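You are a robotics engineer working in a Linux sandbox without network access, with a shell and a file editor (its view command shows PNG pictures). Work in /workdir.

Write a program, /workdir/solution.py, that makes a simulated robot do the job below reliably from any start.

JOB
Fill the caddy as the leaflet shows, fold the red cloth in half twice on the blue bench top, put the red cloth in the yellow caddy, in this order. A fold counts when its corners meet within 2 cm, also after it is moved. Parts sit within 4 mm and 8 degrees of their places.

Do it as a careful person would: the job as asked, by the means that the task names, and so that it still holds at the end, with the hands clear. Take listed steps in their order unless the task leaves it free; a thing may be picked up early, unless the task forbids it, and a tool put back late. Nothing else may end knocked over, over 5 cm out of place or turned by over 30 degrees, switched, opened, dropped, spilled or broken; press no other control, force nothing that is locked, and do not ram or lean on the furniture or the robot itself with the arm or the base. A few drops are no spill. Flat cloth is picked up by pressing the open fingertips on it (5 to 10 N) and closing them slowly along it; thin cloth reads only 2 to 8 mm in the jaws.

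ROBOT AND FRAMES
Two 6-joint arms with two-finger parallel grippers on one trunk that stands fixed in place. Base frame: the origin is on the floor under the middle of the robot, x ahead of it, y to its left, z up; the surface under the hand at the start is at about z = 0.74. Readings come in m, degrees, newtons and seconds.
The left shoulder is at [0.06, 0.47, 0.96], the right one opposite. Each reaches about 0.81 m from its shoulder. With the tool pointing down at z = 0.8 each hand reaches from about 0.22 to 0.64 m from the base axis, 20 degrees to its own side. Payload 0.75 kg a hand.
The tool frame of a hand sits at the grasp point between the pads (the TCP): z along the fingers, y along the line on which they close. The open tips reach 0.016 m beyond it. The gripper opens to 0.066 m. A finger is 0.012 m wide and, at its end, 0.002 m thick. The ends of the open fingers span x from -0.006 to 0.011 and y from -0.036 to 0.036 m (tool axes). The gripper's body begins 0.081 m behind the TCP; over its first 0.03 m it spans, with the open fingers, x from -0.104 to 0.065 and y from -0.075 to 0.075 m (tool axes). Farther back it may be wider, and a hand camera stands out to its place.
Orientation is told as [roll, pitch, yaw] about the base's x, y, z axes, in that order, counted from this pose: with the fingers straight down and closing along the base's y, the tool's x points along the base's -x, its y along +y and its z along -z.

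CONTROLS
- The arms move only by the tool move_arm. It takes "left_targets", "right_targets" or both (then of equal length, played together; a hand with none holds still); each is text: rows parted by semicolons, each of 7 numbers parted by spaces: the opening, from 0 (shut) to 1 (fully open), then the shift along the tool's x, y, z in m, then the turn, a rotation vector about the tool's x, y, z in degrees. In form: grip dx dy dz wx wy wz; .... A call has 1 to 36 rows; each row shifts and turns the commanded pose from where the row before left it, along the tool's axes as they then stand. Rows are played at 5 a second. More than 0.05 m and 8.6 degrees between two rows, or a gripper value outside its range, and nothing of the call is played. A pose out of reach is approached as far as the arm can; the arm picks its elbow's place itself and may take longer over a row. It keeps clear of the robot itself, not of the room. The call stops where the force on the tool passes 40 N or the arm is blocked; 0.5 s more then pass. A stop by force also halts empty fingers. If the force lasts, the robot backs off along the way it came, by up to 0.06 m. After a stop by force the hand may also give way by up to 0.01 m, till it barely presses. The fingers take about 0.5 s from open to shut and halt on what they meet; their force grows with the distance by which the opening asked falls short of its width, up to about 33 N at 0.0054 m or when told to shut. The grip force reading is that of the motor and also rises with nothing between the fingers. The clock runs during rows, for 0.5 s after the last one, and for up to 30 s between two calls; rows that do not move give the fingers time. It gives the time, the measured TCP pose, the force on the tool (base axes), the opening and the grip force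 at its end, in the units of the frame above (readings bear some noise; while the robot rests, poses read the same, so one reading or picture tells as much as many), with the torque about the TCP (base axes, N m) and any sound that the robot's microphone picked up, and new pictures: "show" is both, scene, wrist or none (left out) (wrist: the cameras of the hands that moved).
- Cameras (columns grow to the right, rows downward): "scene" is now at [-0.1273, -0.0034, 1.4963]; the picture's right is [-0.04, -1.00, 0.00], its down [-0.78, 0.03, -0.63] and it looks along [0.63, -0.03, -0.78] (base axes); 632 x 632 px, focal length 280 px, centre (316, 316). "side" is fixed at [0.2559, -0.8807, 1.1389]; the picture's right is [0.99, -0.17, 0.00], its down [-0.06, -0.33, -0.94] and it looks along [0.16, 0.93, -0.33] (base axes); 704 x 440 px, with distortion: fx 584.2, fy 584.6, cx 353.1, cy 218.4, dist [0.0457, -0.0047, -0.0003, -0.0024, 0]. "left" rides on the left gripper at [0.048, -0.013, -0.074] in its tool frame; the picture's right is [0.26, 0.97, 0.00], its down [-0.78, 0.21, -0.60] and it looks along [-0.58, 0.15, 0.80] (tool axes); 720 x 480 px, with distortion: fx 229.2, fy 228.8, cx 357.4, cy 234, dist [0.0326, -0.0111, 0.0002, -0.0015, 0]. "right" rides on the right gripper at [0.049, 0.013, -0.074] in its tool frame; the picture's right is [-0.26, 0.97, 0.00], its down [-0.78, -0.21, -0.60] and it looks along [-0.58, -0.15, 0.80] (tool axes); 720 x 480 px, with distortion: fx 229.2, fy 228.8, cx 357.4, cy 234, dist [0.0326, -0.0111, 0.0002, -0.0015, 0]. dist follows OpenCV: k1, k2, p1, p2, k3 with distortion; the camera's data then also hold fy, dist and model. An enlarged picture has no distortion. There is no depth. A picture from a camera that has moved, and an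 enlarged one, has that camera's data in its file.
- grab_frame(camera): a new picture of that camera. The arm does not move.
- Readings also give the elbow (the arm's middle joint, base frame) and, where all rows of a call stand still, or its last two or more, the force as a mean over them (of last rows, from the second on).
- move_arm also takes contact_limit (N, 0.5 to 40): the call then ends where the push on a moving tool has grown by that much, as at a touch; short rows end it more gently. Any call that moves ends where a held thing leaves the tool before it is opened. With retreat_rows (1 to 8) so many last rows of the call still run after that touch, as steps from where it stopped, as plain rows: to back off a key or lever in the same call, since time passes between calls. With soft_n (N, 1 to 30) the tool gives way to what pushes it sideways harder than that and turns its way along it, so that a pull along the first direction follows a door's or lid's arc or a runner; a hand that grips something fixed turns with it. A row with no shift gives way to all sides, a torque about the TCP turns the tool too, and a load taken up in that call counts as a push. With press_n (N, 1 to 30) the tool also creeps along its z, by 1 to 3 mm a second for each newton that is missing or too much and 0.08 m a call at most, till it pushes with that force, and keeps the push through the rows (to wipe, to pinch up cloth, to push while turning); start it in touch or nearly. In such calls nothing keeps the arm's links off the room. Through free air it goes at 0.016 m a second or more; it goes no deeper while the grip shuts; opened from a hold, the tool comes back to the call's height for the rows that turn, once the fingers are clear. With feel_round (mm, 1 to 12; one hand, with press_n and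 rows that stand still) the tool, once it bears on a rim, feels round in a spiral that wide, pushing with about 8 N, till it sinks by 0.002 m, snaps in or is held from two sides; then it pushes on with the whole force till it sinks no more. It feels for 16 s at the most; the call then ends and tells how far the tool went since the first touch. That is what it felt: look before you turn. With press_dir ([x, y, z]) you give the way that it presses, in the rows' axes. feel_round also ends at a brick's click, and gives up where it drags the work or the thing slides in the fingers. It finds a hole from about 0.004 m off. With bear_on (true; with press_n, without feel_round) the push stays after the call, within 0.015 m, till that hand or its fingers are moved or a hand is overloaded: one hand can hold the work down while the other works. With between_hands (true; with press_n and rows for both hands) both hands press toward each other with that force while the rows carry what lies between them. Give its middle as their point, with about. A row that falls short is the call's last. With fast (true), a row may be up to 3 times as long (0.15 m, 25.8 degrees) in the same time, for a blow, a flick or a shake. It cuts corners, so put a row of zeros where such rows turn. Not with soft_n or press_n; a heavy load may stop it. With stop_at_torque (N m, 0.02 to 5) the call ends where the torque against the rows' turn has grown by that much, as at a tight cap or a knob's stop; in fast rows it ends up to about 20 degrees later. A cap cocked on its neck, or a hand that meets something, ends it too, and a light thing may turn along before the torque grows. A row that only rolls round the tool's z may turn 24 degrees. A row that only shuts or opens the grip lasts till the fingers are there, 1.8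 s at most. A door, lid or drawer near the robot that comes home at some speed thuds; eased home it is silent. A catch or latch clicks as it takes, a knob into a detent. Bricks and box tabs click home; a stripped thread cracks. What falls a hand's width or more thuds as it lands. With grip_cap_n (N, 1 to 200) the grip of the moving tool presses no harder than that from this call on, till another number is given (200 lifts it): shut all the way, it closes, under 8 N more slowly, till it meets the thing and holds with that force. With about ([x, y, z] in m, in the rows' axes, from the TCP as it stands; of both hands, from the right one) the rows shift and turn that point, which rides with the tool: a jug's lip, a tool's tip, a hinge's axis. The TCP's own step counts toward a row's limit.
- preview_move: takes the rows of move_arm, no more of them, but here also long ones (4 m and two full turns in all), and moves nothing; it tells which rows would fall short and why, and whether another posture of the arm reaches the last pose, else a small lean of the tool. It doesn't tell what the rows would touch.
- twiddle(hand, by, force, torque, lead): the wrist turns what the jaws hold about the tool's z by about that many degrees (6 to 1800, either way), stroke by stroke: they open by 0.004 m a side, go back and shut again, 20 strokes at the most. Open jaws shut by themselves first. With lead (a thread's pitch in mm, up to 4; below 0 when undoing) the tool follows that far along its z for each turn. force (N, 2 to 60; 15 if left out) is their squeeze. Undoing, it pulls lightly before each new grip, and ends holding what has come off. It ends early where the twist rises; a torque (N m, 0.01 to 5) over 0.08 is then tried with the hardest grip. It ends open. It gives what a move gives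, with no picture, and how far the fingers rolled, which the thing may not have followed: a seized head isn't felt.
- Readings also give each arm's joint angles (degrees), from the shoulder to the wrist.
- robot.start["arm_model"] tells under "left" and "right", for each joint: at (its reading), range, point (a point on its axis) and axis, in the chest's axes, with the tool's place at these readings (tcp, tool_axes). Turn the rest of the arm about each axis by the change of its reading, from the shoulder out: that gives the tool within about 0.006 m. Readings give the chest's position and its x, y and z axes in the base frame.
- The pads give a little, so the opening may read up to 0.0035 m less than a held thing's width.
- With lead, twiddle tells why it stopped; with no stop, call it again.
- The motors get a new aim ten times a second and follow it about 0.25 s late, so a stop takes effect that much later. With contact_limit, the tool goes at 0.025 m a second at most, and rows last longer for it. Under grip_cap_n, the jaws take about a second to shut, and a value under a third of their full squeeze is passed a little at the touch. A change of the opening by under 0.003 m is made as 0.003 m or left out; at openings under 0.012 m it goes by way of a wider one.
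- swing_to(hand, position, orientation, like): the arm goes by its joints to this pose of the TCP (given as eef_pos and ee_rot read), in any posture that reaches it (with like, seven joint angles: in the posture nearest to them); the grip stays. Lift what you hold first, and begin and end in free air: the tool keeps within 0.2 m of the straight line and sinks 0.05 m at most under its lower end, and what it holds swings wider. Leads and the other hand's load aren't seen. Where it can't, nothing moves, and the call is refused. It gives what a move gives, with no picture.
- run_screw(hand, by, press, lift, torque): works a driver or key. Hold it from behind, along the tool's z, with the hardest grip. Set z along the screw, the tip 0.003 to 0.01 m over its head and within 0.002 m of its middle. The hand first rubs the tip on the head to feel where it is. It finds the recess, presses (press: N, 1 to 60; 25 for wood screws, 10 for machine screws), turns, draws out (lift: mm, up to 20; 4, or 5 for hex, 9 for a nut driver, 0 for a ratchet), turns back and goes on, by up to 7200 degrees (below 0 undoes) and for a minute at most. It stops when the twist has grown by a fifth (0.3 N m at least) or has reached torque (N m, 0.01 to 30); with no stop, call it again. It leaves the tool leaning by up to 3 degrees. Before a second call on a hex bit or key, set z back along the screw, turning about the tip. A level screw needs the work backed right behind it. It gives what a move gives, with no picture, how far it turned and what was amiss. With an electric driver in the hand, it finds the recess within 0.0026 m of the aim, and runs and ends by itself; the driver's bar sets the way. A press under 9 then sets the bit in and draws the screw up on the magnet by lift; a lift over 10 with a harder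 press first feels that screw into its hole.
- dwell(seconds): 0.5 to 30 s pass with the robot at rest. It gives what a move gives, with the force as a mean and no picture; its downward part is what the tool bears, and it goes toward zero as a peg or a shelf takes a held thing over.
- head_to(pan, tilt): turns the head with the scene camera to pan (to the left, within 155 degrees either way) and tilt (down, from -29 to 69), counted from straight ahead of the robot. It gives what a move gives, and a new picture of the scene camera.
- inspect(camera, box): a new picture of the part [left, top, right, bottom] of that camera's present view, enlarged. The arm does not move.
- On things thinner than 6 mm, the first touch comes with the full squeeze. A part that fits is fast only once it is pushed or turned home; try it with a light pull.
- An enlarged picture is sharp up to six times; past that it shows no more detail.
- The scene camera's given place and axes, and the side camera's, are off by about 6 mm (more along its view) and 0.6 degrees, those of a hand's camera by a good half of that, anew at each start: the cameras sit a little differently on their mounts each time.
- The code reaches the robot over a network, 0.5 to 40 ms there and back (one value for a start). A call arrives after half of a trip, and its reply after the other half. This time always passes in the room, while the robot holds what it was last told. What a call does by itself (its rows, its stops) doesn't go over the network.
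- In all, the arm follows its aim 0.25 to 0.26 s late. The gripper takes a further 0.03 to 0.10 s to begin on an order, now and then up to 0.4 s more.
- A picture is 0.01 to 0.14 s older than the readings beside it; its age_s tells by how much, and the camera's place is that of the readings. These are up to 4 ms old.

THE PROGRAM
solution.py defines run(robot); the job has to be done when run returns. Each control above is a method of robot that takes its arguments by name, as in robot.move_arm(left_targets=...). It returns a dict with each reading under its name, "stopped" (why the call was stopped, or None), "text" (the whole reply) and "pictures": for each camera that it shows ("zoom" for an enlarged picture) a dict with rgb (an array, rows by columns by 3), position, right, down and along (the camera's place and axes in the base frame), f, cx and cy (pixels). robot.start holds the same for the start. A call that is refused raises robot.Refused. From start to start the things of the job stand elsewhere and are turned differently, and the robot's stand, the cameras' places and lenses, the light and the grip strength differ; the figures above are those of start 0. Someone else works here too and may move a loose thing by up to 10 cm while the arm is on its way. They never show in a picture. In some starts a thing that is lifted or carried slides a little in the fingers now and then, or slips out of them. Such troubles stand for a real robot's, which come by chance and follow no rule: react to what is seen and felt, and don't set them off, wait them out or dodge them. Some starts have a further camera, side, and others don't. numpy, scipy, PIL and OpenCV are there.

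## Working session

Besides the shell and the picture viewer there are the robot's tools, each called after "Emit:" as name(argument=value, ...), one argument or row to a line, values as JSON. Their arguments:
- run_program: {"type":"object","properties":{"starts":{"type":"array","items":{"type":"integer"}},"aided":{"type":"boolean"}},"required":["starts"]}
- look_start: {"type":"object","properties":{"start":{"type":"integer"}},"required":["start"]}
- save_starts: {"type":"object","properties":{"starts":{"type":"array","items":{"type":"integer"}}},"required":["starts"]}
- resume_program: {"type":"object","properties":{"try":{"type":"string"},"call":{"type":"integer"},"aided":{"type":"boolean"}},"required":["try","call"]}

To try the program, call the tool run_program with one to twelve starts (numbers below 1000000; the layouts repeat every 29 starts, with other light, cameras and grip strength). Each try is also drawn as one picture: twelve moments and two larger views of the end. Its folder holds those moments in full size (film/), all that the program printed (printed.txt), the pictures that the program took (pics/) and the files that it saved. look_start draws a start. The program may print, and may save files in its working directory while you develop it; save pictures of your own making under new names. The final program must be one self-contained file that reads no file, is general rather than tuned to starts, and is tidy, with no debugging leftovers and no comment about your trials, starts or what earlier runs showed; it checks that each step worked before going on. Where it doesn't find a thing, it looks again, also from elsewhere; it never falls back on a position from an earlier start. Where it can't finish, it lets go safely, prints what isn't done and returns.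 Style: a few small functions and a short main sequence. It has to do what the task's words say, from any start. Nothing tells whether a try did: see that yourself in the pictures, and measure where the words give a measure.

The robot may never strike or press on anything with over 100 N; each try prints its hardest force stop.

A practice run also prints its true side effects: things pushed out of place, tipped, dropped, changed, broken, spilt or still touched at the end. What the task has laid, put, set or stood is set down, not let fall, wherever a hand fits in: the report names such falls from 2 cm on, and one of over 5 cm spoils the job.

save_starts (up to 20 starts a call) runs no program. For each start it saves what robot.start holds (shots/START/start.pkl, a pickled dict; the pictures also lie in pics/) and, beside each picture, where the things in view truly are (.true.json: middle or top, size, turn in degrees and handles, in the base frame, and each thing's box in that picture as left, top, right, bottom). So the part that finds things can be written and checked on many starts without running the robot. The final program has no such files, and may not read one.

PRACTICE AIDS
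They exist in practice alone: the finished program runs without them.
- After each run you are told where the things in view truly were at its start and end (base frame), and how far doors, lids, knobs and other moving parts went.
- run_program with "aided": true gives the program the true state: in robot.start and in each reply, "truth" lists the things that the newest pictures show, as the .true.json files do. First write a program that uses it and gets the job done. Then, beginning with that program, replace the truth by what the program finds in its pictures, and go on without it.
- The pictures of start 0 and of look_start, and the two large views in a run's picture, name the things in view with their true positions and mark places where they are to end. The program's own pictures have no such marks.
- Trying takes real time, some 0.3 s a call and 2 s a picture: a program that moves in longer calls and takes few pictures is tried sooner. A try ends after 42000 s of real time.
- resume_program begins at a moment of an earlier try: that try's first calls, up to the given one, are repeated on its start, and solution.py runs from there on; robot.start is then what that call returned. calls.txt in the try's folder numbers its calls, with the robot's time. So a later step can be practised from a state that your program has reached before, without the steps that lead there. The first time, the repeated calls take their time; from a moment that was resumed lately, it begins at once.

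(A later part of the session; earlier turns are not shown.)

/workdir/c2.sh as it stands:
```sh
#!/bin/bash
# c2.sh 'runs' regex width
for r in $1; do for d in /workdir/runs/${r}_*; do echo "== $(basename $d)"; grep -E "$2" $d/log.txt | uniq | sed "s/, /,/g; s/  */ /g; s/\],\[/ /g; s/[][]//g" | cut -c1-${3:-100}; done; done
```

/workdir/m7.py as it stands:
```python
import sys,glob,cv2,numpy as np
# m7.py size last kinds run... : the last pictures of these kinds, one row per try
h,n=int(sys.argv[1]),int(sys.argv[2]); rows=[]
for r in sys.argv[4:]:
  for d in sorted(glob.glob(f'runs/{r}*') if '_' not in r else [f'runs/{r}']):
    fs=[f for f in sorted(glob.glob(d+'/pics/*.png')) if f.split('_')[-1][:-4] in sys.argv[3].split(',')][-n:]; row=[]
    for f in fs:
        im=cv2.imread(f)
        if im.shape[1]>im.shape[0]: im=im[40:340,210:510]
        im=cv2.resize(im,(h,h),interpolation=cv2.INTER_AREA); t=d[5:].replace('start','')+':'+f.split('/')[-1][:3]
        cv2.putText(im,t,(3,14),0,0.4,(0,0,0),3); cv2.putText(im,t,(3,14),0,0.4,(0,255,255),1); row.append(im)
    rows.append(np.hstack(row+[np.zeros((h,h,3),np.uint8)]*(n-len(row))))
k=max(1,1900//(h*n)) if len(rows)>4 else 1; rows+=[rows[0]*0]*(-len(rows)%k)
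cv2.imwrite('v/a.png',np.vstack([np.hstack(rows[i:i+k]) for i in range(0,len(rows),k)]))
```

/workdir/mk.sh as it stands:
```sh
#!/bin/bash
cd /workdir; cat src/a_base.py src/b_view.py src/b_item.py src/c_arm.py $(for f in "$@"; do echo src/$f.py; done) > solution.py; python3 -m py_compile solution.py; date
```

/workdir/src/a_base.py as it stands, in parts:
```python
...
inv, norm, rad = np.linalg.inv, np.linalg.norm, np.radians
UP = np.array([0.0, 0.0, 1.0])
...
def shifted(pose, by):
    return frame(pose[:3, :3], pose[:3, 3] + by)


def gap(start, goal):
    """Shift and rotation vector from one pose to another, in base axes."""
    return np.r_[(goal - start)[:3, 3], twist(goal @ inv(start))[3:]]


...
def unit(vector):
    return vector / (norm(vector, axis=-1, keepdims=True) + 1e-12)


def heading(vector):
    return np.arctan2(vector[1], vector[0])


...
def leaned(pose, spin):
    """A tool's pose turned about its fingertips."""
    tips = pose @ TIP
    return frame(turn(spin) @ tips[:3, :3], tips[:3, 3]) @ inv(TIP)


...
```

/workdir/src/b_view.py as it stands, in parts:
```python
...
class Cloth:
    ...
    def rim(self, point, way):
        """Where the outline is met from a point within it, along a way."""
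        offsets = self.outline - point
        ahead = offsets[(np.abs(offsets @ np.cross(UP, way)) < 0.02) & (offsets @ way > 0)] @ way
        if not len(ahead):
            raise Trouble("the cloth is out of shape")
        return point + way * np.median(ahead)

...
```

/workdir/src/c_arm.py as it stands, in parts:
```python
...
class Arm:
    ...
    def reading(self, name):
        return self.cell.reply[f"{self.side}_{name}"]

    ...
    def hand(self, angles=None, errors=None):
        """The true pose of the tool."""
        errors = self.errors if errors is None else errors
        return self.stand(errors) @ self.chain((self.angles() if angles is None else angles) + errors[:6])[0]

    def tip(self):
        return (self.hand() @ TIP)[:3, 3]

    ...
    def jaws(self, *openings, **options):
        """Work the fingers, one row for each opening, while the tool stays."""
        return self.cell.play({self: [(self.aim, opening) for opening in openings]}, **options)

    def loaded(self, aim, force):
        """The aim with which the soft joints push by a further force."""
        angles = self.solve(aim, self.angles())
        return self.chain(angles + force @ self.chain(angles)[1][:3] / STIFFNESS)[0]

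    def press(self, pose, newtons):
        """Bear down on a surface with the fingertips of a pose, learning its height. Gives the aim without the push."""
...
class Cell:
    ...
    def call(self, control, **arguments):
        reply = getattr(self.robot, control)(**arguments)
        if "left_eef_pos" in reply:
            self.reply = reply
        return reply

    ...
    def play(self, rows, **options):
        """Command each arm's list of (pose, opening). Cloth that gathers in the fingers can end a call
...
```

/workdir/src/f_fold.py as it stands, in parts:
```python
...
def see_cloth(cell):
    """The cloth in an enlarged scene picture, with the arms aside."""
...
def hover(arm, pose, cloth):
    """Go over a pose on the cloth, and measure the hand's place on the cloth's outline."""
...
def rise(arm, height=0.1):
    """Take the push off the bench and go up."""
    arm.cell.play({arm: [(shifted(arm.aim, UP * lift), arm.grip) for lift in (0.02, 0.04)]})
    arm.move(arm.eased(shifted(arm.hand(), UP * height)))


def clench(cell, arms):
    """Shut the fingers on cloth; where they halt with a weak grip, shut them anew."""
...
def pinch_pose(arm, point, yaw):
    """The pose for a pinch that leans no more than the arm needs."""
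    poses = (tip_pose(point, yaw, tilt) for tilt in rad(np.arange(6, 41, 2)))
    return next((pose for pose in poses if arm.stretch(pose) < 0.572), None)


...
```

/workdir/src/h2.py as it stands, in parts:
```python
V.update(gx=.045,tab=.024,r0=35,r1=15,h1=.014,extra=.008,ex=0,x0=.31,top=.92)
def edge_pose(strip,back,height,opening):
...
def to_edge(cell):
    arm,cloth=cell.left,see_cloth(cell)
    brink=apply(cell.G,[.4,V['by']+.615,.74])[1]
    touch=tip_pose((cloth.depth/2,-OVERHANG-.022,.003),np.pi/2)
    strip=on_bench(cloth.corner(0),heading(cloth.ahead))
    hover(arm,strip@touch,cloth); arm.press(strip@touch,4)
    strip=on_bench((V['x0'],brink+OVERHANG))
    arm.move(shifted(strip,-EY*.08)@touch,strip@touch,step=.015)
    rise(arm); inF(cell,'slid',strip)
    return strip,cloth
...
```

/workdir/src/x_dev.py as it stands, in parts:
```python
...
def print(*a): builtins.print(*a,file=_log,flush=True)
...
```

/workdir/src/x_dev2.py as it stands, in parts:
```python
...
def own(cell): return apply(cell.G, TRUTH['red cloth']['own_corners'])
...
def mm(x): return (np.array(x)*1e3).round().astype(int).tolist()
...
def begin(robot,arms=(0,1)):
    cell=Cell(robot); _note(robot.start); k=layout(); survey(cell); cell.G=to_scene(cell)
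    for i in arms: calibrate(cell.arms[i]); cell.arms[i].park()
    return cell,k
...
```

View /workdir/v/a.png

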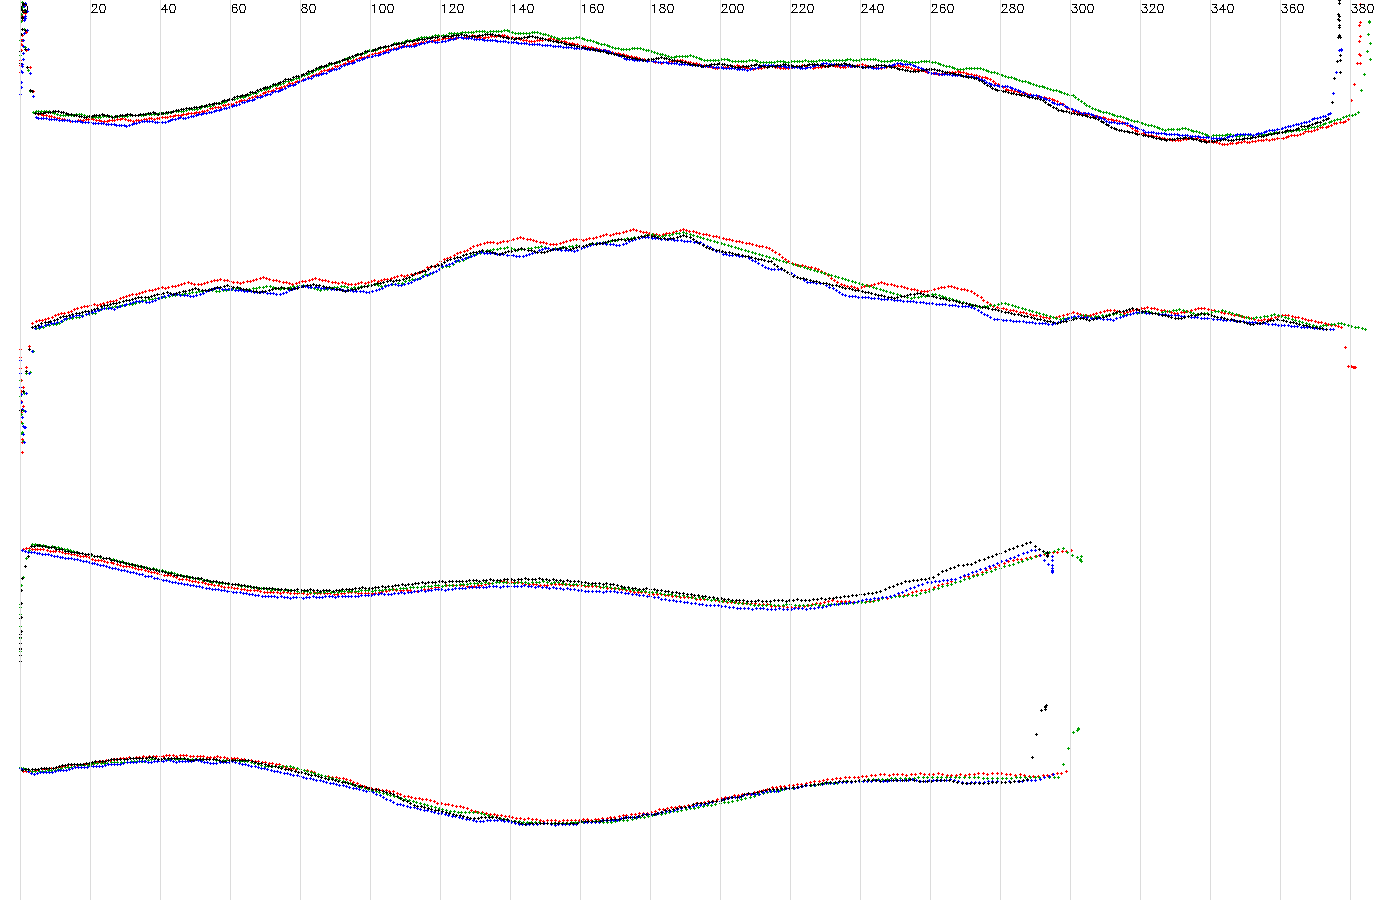

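```bash
cd /workdir && cat > src/h4.py <<'E'
def ab(cell,poses):
    cell.call('grab_frame',camera='scene'); c=own(cell); out=[]
    for arm,n,f in ((cell.left,0,3),(cell.right,1,2)):
        u=unit(c[f]-c[n]); t=arm.tip(); out.append(np.array([(t-c[n])@u,(c[f]-t)@u]))
    return np.array(out)
def try_pinch(cell,roll=0,op=.7,N=8,off=0,inset=.019):
    cloth=see_cloth(cell); poses={}
    for arm, near, far, side in ((cell.left, 0, 3, 1), (cell.right, 1, 2, -1)):
        point = (cloth.corners[far]+cloth.corners[near])/2 if cloth.corners[near][0]>.255 else cloth.corners[far] + unit(cloth.corners[near] - cloth.corners[far]) * cloth.depth / 2
        point=point-cloth.ahead*off
        point = cloth.rim(point - cloth.leftward * side * 0.03, cloth.leftward * side) - cloth.leftward * side * inset - UP * 0.001
        poses[arm] = leaned(pinch_pose(arm, point, heading(-cloth.leftward * side)),cloth.leftward*rad(roll))
        hover(arm, poses[arm], cloth)
    light={}
    for arm,pose in poses.items():
        arm.jaws(op); light[arm]=arm.press(pose,N)
    A=ab(cell,poses); r0=[gap(poses[a],a.hand())[3:]@cloth.leftward*57.3 for a in poses]
    openings = np.linspace(op, 0.18, int((op - 0.18) / 0.06) + 1)[1:]
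    cell.play({arm: [(shifted(arm.aim, - UP * 0.0002 * (i % 2)), x) for i, x in enumerate(openings)] for arm in poses})
    B=ab(cell,poses)
    cell.play({arm: [(light[arm], 0.18), (shifted(light[arm], UP * 0.0005), 0.18)] for arm in poses})
    clench(cell, poses); C=ab(cell,poses)
    print('Q',roll,op,N,off,inset,*[f"| {mm(A[i,0]-A[i,1])} r{r0[i]:.1f} {mm(A[i]-B[i])} {mm(A[i]-C[i])} ={mm(C[i,0]-C[i,1])} g{a.reading('finger_gap')*1e4:.0f}" for i,a in enumerate(poses)])
    cell.play({arm: [(shifted(arm.loaded(arm.aim, -UP * 6), UP * 0.0002 * (i % 2)), x) for i, x in enumerate(np.linspace(0, op+.15, 12))] for arm in poses})
    for arm in poses: rise(arm)
@guarded
def run(robot):
    cell,k=begin(robot)
    for kw in [dict(),dict(roll=1.5),dict(roll=-1.5),dict(off=.006),dict(off=-.006),dict(op=1),dict(op=.5),dict(N=5),dict()]:
        try_pinch(cell,**kw)
E
./mk.sh d_fill e_haul f_fold x_dev x_dev2 h4; python3 -c "import solution" && rm -f log.txt
```

```text
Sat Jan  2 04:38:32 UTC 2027
```

Emit:
run_program(
  starts=[16,19,12,28],
  aided=true,
)

```text
start 16: the program ran to its end; ended at 273 s after 206 calls; force stops 0; side effects: tap cloth is still touched; picture: runs/076_start16/film.png
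truly, at the start (base frame, m): red capped bottle middle [0.245, -0.377, 0.782], turned -179.0 degrees; green capped bottle middle [0.29, -0.186, 0.782], turned -55.0 degrees; blue capped bottle middle [0.268, -0.467, 0.782], turned 67.0 degrees; purple capped bottle middle [0.285, -0.256, 0.782], turned -70.0 degrees; small spirit bottle middle [0.296, -0.33, 0.785], turned 51.0 degrees; thermometer case middle [0.594, -0.124, 0.807], turned -88.0 degrees; black labelling marker middle [0.593, -0.076, 0.807], turned -88.0 degrees; red cloth middle [0.383, 0.118, 0.741], its own corners [[0.239, 0.324, 0.741], [0.221, -0.058, 0.742], [0.518, -0.081, 0.741], [0.537, 0.3, 0.741]], 100% lying open; blue bench top top [0.56, 0.005, 0.74], turned -90.0 degrees; yellow caddy top [0.521, -0.32, 0.745], turned -121.0 degrees; yellow caddy middle [0.507, -0.344, 0.757], turned -121.0 degrees; pen stand middle [0.593, -0.1, 0.755], turned -88.0 degrees; leaflet middle [0.765, 0.106, 0.873], turned -94.0 degrees
truly, at the end (base frame, m): red capped bottle middle [0.245, -0.377, 0.782], turned -179.0 degrees; green capped bottle middle [0.29, -0.186, 0.782], turned -55.0 degrees; blue capped bottle middle [0.268, -0.467, 0.782], turned 67.0 degrees; purple capped bottle middle [0.285, -0.256, 0.782], turned -70.0 degrees; small spirit bottle middle [0.296, -0.33, 0.785], turned 51.0 degrees; thermometer case middle [0.594, -0.124, 0.807], turned -88.0 degrees; black labelling marker middle [0.593, -0.076, 0.807], turned -88.0 degrees; red cloth middle [0.364, 0.097, 0.743], its own corners [[0.266, 0.308, 0.741], [0.226, -0.072, 0.742], [0.458, -0.106, 0.741], [0.497, 0.273, 0.741]], 84% lying open; blue bench top top [0.56, 0.005, 0.74], turned -90.0 degrees; yellow caddy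 top [0.521, -0.32, 0.745], turned -121.0 degrees; pen stand middle [0.593, -0.1, 0.755], turned -88.0 degrees; yellow caddy middle [0.507, -0.344, 0.757], turned -121.0 degrees; leaflet middle [0.765, 0.106, 0.873], turned -94.0 degrees

start 19: the program ran to its end; ended at 260 s after 209 calls; force stops 0; side effects: tap cloth is still touched; picture: runs/076_start19/film.png
truly, at the start (base frame, m): red capped bottle middle [0.289, -0.35, 0.782], turned 92.0 degrees; green capped bottle middle [0.371, -0.133, 0.782], turned 115.0 degrees; blue capped bottle middle [0.24, -0.276, 0.782], turned -91.0 degrees; purple capped bottle middle [0.265, -0.432, 0.782], turned -9.0 degrees; small spirit bottle middle [0.232, -0.227, 0.785], turned -100.0 degrees; thermometer case middle [0.604, -0.099, 0.807], turned -100.0 degrees; black labelling marker middle [0.612, -0.052, 0.807], turned -100.0 degrees; red cloth middle [0.418, 0.088, 0.741], its own corners [[0.254, 0.279, 0.741], [0.274, -0.103, 0.742], [0.573, -0.097, 0.741], [0.553, 0.285, 0.741]], 100% lying open; blue bench top top [0.56, 0.005, 0.74], turned -90.0 degrees; yellow caddy top [0.509, -0.32, 0.745], turned -172.0 degrees; yellow caddy middle [0.481, -0.324, 0.757], turned -172.0 degrees; pen stand middle [0.608, -0.076, 0.755], turned -100.0 degrees; leaflet middle [0.769, 0.062, 0.873], turned -94.0 degrees
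truly, at the end (base frame, m): red capped bottle middle [0.289, -0.35, 0.782], turned 92.0 degrees; green capped bottle middle [0.366, -0.173, 0.782], turned 123.0 degrees; blue capped bottle middle [0.24, -0.276, 0.782], turned -91.0 degrees; purple capped bottle middle [0.265, -0.432, 0.782], turned -9.0 degrees; small spirit bottle middle [0.232, -0.227, 0.785], turned -100.0 degrees; thermometer case middle [0.604, -0.099, 0.807], turned -100.0 degrees; black labelling marker middle [0.612, -0.052, 0.807], turned -100.0 degrees; red cloth middle [0.393, 0.054, 0.743], its own corners [[0.286, 0.259, 0.741], [0.253, -0.122, 0.742], [0.502, -0.138, 0.741], [0.516, 0.24, 0.741]], 86% lying open; blue bench top top [0.56, 0.005, 0.74], turned -90.0 degrees; yellow caddy top [0.509, -0.32, 0.745], turned -172.0 degrees; yellow caddy middle [0.481, -0.324, 0.757], turned -172.0 degrees; pen stand middle [0.608, -0.076, 0.755], turned -100.0 degrees; leaflet middle [0.769, 0.062, 0.873], turned -94.0 degrees

start 12: the program ran to its end; ended at 284 s after 222 calls; force stops 0; side effects: tap cloth is still touched; picture: runs/076_start12/film.png
truly, at the start (base frame, m): red capped bottle middle [0.269, -0.446, 0.782], turned -63.0 degrees; green capped bottle middle [0.274, -0.356, 0.782], turned -107.0 degrees; blue capped bottle middle [0.263, -0.554, 0.782], turned -49.0 degrees; purple capped bottle middle [0.42, -0.227, 0.782], turned 9.0 degrees; small spirit bottle middle [0.35, -0.222, 0.785], turned 122.0 degrees; thermometer case middle [0.643, -0.229, 0.807], turned -94.0 degrees; black labelling marker middle [0.646, -0.181, 0.807], turned -94.0 degrees; red cloth middle [0.415, 0.072, 0.741], its own corners [[0.259, 0.269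, 0.741], [0.263, -0.113, 0.742], [0.562, -0.119, 0.741], [0.558, 0.263, 0.741]], 100% lying open; blue bench top top [0.56, -0.095, 0.74], turned -90.0 degrees; yellow caddy top [0.467, -0.477, 0.745], turned 75.0 degrees; yellow caddy middle [0.474, -0.45, 0.757], turned 75.0 degrees; leaflet middle [0.682, 0.089, 0.873], turned -89.0 degrees; pen stand middle [0.645, -0.205, 0.755], turned -94.0 degrees
truly, at the end (base frame, m): red capped bottle middle [0.269, -0.446, 0.782], turned -63.0 degrees; green capped bottle middle [0.274, -0.356, 0.782], turned -107.0 degrees; blue capped bottle middle [0.263, -0.554, 0.782], turned -49.0 degrees; purple capped bottle middle [0.42, -0.227, 0.782], turned 9.0 degrees; small spirit bottle middle [0.35, -0.222, 0.785], turned 122.0 degrees; thermometer case middle [0.643, -0.229, 0.807], turned -94.0 degrees; black labelling marker middle [0.646, -0.181, 0.807], turned -94.0 degrees; red cloth middle [0.382, 0.056, 0.743], its own corners [[0.314, 0.265, 0.741], [0.234, -0.11, 0.742], [0.486, -0.138, 0.741], [0.491, 0.243, 0.741]], 80% lying open; blue bench top top [0.56, -0.095, 0.74], turned -90.0 degrees; yellow caddy top [0.467, -0.477, 0.745], turned 75.0 degrees; pen stand middle [0.645, -0.205, 0.755], turned -94.0 degrees; leaflet middle [0.682, 0.089, 0.873], turned -89.0 degrees; yellow caddy middle [0.474, -0.45, 0.757], turned 75.0 degrees

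start 28: the program ran to its end; ended at 295 s after 213 calls; force stops 0; side effects: tap cloth is still touched; picture: runs/076_start28/film.png
truly, at the start (base frame, m): red capped bottle middle [0.336, -0.406, 0.782], turned -97.0 degrees; green capped bottle middle [0.446, -0.541, 0.782], turned -136.0 degrees; blue capped bottle middle [0.352, -0.308, 0.782], turned -153.0 degrees; purple capped bottle middle [0.453, -0.121, 0.782], turned -34.0 degrees; small spirit bottle middle [0.337, -0.247, 0.785], turned 89.0 degrees; thermometer case middle [0.589, -0.17, 0.807], turned -99.0 degrees; black labelling marker middle [0.596, -0.122, 0.807], turned -99.0 degrees; red cloth middle [0.419, 0.154, 0.741], its own corners [[0.247, 0.337, 0.741], [0.284, -0.044, 0.742], [0.582, -0.024, 0.741], [0.545, 0.356, 0.741]], 100% lying open; blue bench top top [0.56, 0.005, 0.74], turned -90.0 degrees; yellow caddy top [0.593, -0.339, 0.745], turned -178.0 degrees; pen stand middle [0.593, -0.146, 0.755], turned -99.0 degrees; yellow caddy middle [0.565, -0.34, 0.757], turned -178.0 degrees; leaflet middle [0.758, 0.078, 0.873], turned -88.0 degrees
truly, at the end (base frame, m): red capped bottle middle [0.336, -0.406, 0.782], turned -97.0 degrees; green capped bottle middle [0.446, -0.541, 0.782], turned -136.0 degrees; blue capped bottle middle [0.352, -0.308, 0.782], turned -153.0 degrees; purple capped bottle middle [0.453, -0.121, 0.782], turned -34.0 degrees; small spirit bottle middle [0.337, -0.247, 0.785], turned 89.0 degrees; thermometer case middle [0.589, -0.17, 0.807], turned -99.0 degrees; black labelling marker middle [0.596, -0.122, 0.807], turned -99.0 degrees; red cloth middle [0.413, 0.147, 0.743], its own corners [[0.313, 0.353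, 0.741], [0.283, -0.028, 0.742], [0.508, -0.051, 0.741], [0.529, 0.329, 0.741]], 81% lying open; blue bench top top [0.56, 0.005, 0.74], turned -90.0 degrees; yellow caddy top [0.593, -0.339, 0.745], turned -178.0 degrees; pen stand middle [0.593, -0.146, 0.755], turned -99.0 degrees; yellow caddy middle [0.565, -0.34, 0.757], turned -178.0 degrees; leaflet middle [0.758, 0.078, 0.873], turned -88.0 degrees
```

```bash
cd /workdir && for k in 16 19 12 28; do echo == $k; grep -E '^(Q|.*Trouble|.*Error)' runs/076_start$k/log.txt | sed "s/, /,/g; s/  */ /g; s/[][]//g"; done; grep -h '^C see' runs/076_start16/log.txt | awk '{print $(NF-3),$(NF-2),$(NF-1)}' | tr '\n' ';'
```

```text
== 16
Q 0 0.7 8 0 0.019 | 9 r-0.3 31,20 36,17 =-10 g21 | -2 r-0.2 17,19 19,24 =2 g24
Q 1.5 0.7 8 0 0.019 | 3 r-0.6 21,16 23,18 =-2 g24 | 6 r-0.7 17,15 23,19 =3 g24
Q -1.5 0.7 8 0 0.019 | 1 r-0.1 18,16 20,15 =-4 g24 | 0 r-0.0 17,13 18,18 =1 g24
Q 0 0.7 8 0.006 0.019 | -4 r-0.5 18,20 19,19 =-4 g24 | -3 r-0.1 17,17 16,21 =1 g24
Q 0 0.7 8 -0.006 0.019 | 20 r0.1 16,18 12,21 =28 g24 | 22 r-0.1 18,27 15,32 =39 g21
Q 0 1 8 0 0.019 | 9 r-0.2 24,29 26,30 =13 g32 | -28 r-0.0 28,-3 25,3 =-51 g24
== 19
Q 0 0.7 8 0 0.019 | -5 r-0.2 16,18 23,21 =-6 g26 | -3 r-0.2 17,18 22,24 =-1 g26
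Q 1.5 0.7 8 0 0.019 | 3 r-0.3 16,16 22,12 =-7 g23 | -2 r-0.4 15,16 18,21 =1 g26
Q -1.5 0.7 8 0 0.019 | -6 r-0.1 15,14 17,16 =-8 g26 | -1 r-0.1 17,12 22,17 =-6 g26
Q 0 0.7 8 0.006 0.019 | -10 r-0.3 19,18 17,17 =-10 g23 | -16 r-0.0 18,19 13,23 =-6 g26
Q 0 0.7 8 -0.006 0.019 | 13 r-0.4 30,17 36,25 =2 g21 | 6 r-0.1 15,19 22,16 =1 g26
Q 0 1 8 0 0.019 | 12 r-0.3 -3,32 -2,30 =44 g26 | -2 r0.0 26,25 21,24 =1 g26
== 12
Q 0 0.7 8 0 0.019 | 2 r-0.5 17,18 21,22 =3 g26 | -9 r-0.3 18,18 18,23 =-3 g26
Q 1.5 0.7 8 0 0.019 | -4 r-0.5 14,18 16,19 =0 g26 | -6 r-0.5 17,18 19,23 =-1 g26
Q -1.5 0.7 8 0 0.019 | -6 r-0.0 18,16 17,18 =-4 g26 | -6 r-0.1 17,16 19,20 =-5 g26
Q 0 0.7 8 0.006 0.019 | -15 r-0.2 16,20 11,21 =-5 g22 | -19 r0.0 18,27 9,28 =0 g22
Q 0 0.7 8 -0.006 0.019 | 13 r-0.2 34,18 38,16 =-8 g19 | -13 r-0.1 16,4 20,0 =-32 g26
Q 0 1 8 0 0.019 | -2 r-0.1 31,30 33,36 =2 g26 | 0 r0.0 17,27 18,23 =5 g22
== 28
Q 0 0.7 8 0 0.019 | 0 r-0.4 27,21 32,17 =-15 g20 | 6 r-0.5 16,18 22,17 =2 g20
Q 1.5 0.7 8 0 0.019 | -1 r-0.3 -22,15 -24,21 =44 g0 | 3 r-0.7 17,20 27,18 =-6 g26
Q -1.5 0.7 8 0 0.019 | -3 r-0.1 18,18 24,18 =-9 g26 | 3 r-0.7 17,9 20,13 =-4 g26
Q 0 0.7 8 0.006 0.019 | -10 r-0.4 12,18 14,15 =-9 g26 | -12 r-0.4 18,18 13,23 =-3 g26
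Q 0 0.7 8 -0.006 0.019 | 10 r-0.1 31,19 37,21 =-6 g22 | 12 r-0.3 20,20 12,16 =15 g14
Q 0 1 8 0 0.019 | -1 r-0.1 25,12 20,14 =-7 g24 | -2 r-0.3 19,37 20,46 =24 g26
299 298 0.743;291 296 0.746;289 295 0.75;289 295 0.751;288 296 0.751;289 261 0.759;
```

```bash
cd /workdir && sed -i 's/arm.press(strip@touch,4)/arm.press(strip@touch,7)/; s/^V.update(gx=.045,tab=.024/OVERHANG=.045\nV.update(gx=.045,tab=.03/' src/h2.py && ./mk.sh d_fill e_haul f_fold x_dev x_dev2 h2 r4; rm -f q/*; cat > queue.txt <<'E'
[('069_start16',dict(f='fold2',by=.005,gx=.06)),('069_start22',dict(f='fold2',by=.005,gx=.075)),('069_start15',dict(f='fold2',by=.005,gx=.06,r1=45))]
E
python3 -c "import solution" && rm -f log.txt
```

```text
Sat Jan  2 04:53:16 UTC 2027
```

Emit:
resume_program(
  try="069_start16",
  call=57,
  aided=true,
)

```text
start 16: the program ran to its end; ended at 107 s after 19 calls; force stops 1, the hardest at 40 N; side effects: tap cloth is still touched; picture: runs/077_start16/film.png
truly, at the start (base frame, m): red capped bottle middle [0.245, -0.377, 0.782], turned -179.0 degrees; green capped bottle middle [0.29, -0.186, 0.782], turned -55.0 degrees; blue capped bottle middle [0.268, -0.467, 0.782], turned 67.0 degrees; purple capped bottle middle [0.285, -0.256, 0.782], turned -70.0 degrees; small spirit bottle middle [0.296, -0.33, 0.785], turned 51.0 degrees; thermometer case middle [0.594, -0.124, 0.807], turned -88.0 degrees; black labelling marker middle [0.593, -0.076, 0.807], turned -88.0 degrees; red cloth middle [0.383, 0.118, 0.741], its own corners [[0.239, 0.324, 0.741], [0.221, -0.058, 0.742], [0.518, -0.081, 0.741], [0.537, 0.3, 0.741]], 100% lying open; blue bench top top [0.56, 0.005, 0.74], turned -90.0 degrees; yellow caddy top [0.521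, -0.32, 0.745], turned -121.0 degrees; yellow caddy middle [0.507, -0.344, 0.757], turned -121.0 degrees; pen stand middle [0.593, -0.1, 0.755], turned -88.0 degrees; leaflet middle [0.765, 0.106, 0.873], turned -94.0 degrees
truly, at the end (base frame, m): red capped bottle middle [0.245, -0.377, 0.782], turned -179.0 degrees; green capped bottle middle [0.29, -0.186, 0.782], turned -55.0 degrees; blue capped bottle middle [0.268, -0.467, 0.782], turned 67.0 degrees; purple capped bottle middle [0.285, -0.256, 0.782], turned -70.0 degrees; small spirit bottle middle [0.296, -0.33, 0.785], turned 51.0 degrees; thermometer case middle [0.594, -0.124, 0.807], turned -88.0 degrees; black labelling marker middle [0.593, -0.076, 0.807], turned -88.0 degrees; red cloth middle [0.38, 0.463, 0.742], its own corners [[0.3, 0.657, 0.738], [0.317, 0.276, 0.743], [0.328, 0.269, 0.741], [0.303, 0.647, 0.738]], 53% lying open; blue bench top top [0.56, 0.005, 0.74], turned -90.0 degrees; yellow caddy top [0.521, -0.32, 0.745], turned -121.0 degrees
```

Emit:
resume_program(
  try="069_start22",
  call=50,
  aided=true,
)

```text
start 22: the program ran to its end; ended at 120 s after 35 calls; force stops 0; side effects: none; picture: runs/078_start22/film.png
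truly, at the start (base frame, m): red capped bottle middle [0.297, -0.306, 0.782], turned -107.0 degrees; green capped bottle middle [0.274, -0.135, 0.782], turned -90.0 degrees; blue capped bottle middle [0.319, -0.209, 0.782], turned -173.0 degrees; purple capped bottle middle [0.34, -0.522, 0.782], turned 178.0 degrees; small spirit bottle middle [0.29, -0.4, 0.785], turned 161.0 degrees; thermometer case middle [0.663, -0.127, 0.807], turned -81.0 degrees; black labelling marker middle [0.655, -0.08, 0.807], turned -81.0 degrees; red cloth middle [0.388, 0.114, 0.741], its own corners [[0.209, 0.29, 0.741], [0.261, -0.089, 0.742], [0.558, -0.057, 0.741], [0.506, 0.321, 0.741]], 100% lying open; blue bench top top [0.56, 0.005, 0.74], turned -90.0 degrees; yellow caddy top [0.554, -0.321, 0.745], turned 172.0 degrees; yellow caddy middle [0.526, -0.317, 0.757], turned 172.0 degrees; pen stand middle [0.659, -0.104, 0.755], turned -81.0 degrees; leaflet middle [0.727, 0.201, 0.873], turned -99.0 degrees
truly, at the end (base frame, m): red capped bottle middle [0.297, -0.306, 0.782], turned -107.0 degrees; green capped bottle middle [0.274, -0.135, 0.782], turned -90.0 degrees; blue capped bottle middle [0.319, -0.209, 0.782], turned -173.0 degrees; purple capped bottle middle [0.34, -0.522, 0.782], turned 178.0 degrees; small spirit bottle middle [0.29, -0.4, 0.785], turned 161.0 degrees; thermometer case middle [0.663, -0.127, 0.807], turned -81.0 degrees; black labelling marker middle [0.655, -0.08, 0.807], turned -81.0 degrees; red cloth middle [0.379, 0.442, 0.742], its own corners [[0.286, 0.634, 0.743], [0.325, 0.255, 0.744], [0.333, 0.247, 0.741], [0.294, 0.619, 0.741]], 53% lying open; blue bench top top [0.56, 0.005, 0.74], turned -90.0 degrees; yellow caddy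 top [0.554, -0.321, 0.745], turned 172.0 degrees
```

Emit:
resume_program(
  try="069_start15",
  call=53,
  aided=true,
)

```text
start 15: the program ran to its end; ended at 117 s after 32 calls; force stops 0; side effects: none; picture: runs/079_start15/film.png
truly, at the start (base frame, m): red capped bottle middle [0.269, -0.39, 0.782], turned 78.0 degrees; green capped bottle middle [0.504, -0.156, 0.782], turned 27.0 degrees; blue capped bottle middle [0.258, -0.124, 0.782], turned -127.0 degrees; purple capped bottle middle [0.266, -0.27, 0.782], turned -100.0 degrees; small spirit bottle middle [0.333, -0.142, 0.785], turned -177.0 degrees; thermometer case middle [0.601, -0.099, 0.807], turned -97.0 degrees; black labelling marker middle [0.606, -0.051, 0.807], turned -97.0 degrees; red cloth middle [0.405, 0.165, 0.741], its own corners [[0.226, 0.342, 0.741], [0.277, -0.037, 0.742], [0.574, -0.007, 0.741], [0.524, 0.372, 0.741]], 100% lying open; blue bench top top [0.56, 0.005, 0.74], turned -90.0 degrees; yellow caddy top [0.47, -0.416, 0.745], turned 52.0 degrees; pen stand middle [0.603, -0.075, 0.755], turned -97.0 degrees; yellow caddy middle [0.487, -0.394, 0.757], turned 52.0 degrees; leaflet middle [0.772, 0.074, 0.873], turned -85.0 degrees
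truly, at the end (base frame, m): red capped bottle middle [0.269, -0.39, 0.782], turned 78.0 degrees; green capped bottle middle [0.504, -0.156, 0.782], turned 27.0 degrees; blue capped bottle middle [0.258, -0.124, 0.782], turned -127.0 degrees; purple capped bottle middle [0.266, -0.27, 0.782], turned -100.0 degrees; small spirit bottle middle [0.333, -0.142, 0.785], turned -177.0 degrees; thermometer case middle [0.601, -0.099, 0.807], turned -97.0 degrees; black labelling marker middle [0.606, -0.051, 0.807], turned -97.0 degrees; red cloth middle [0.376, 0.377, 0.746], its own corners [[0.313, 0.283, 0.746], [0.296, 0.286, 0.743], [0.305, 0.275, 0.741], [0.313, 0.306, 0.748]], 29% lying open; blue bench top top [0.56, 0.005, 0.74], turned -90.0 degrees; yellow caddy top [0.47, -0.416, 0.745], turned 52.0 degrees
```

```bash
cd /workdir && ./c2.sh "077 078 079" '^(F |STOP|  tool|tip|Trou|solution|\w*Error)' 110; python3 m7.py 400 4 zoom 077 078 079
```

```text
== 077_start16
F slid -14,-7,-2 -11,-18,-2 5,-389,3 16,-396,1 d -23,380 S 390 0.0661
STOP 107.2 stopped in row 1 (left hand): the force on the tool passed its limit at 40 N (the readings are from
== 078_start22
F slid -8,-31,3 0,-46,1 29,-410,4 37,-418,1 d -38,376 S 390 0.066
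F shut -8,-31,3 0,-46,1 29,-410,4 37,-418,1 d -38,376 S 390 0.0
 tool 85,5,1 46,-305,217 38,-310,225 77,-6,11 0.0 23.2
F apex -8,-31,3 0,-46,1 29,-410,4 37,-418,1 d -38,376 S 390 0.0
F mid -8,-31,3 0,-46,1 29,-410,4 37,-418,1 d -38,376 S 390 0.0
F laid -8,-31,3 0,-46,1 29,-410,4 37,-418,1 d -38,376 S 390 0.0
 tool 117,331,101 79,-34,0 71,-43,1 109,316,99 0.0 23.1
tip 108,-377,13
F open -8,-31,3 0,-46,1 29,-410,4 37,-418,1 d -38,376 S 390 0.066
F end -8,-31,3 0,-46,1 29,-410,4 37,-418,1 d -38,376 S 390 0.066
== 079_start15
F slid 0,-5,1 8,-23,0 -5,-386,3 4,-396,1 d 5,377 S 391 0.0659
F shut 5,-7,24 12,-18,9 -5,-382,3 4,-393,1 d 9,375 S 387 0.0029
 tool 54,17,-28 62,-278,204 53,-286,212 47,17,-10 0.0029 25.8
F apex 2,-200,179 12,-197,165 -5,-379,3 4,-390,1 d 8,186 S 260 0.0026
F mid 11,-326,103 18,-311,93 -5,-379,3 4,-390,1 d 15,66 S 122 0.0026
F laid 8,-380,10 8,-357,14 -10,-378,3 -1,-389,1 d 14,15 S 36 0.0026
 tool 48,-28,-23 66,-31,-16 57,-40,-23 48,-9,-9 0.0026 25.9
tip 56,-344,13
F end 7,-381,6 7,-358,8 -10,-378,3 -1,-389,1 d 13,14 S 33 0.0262
```

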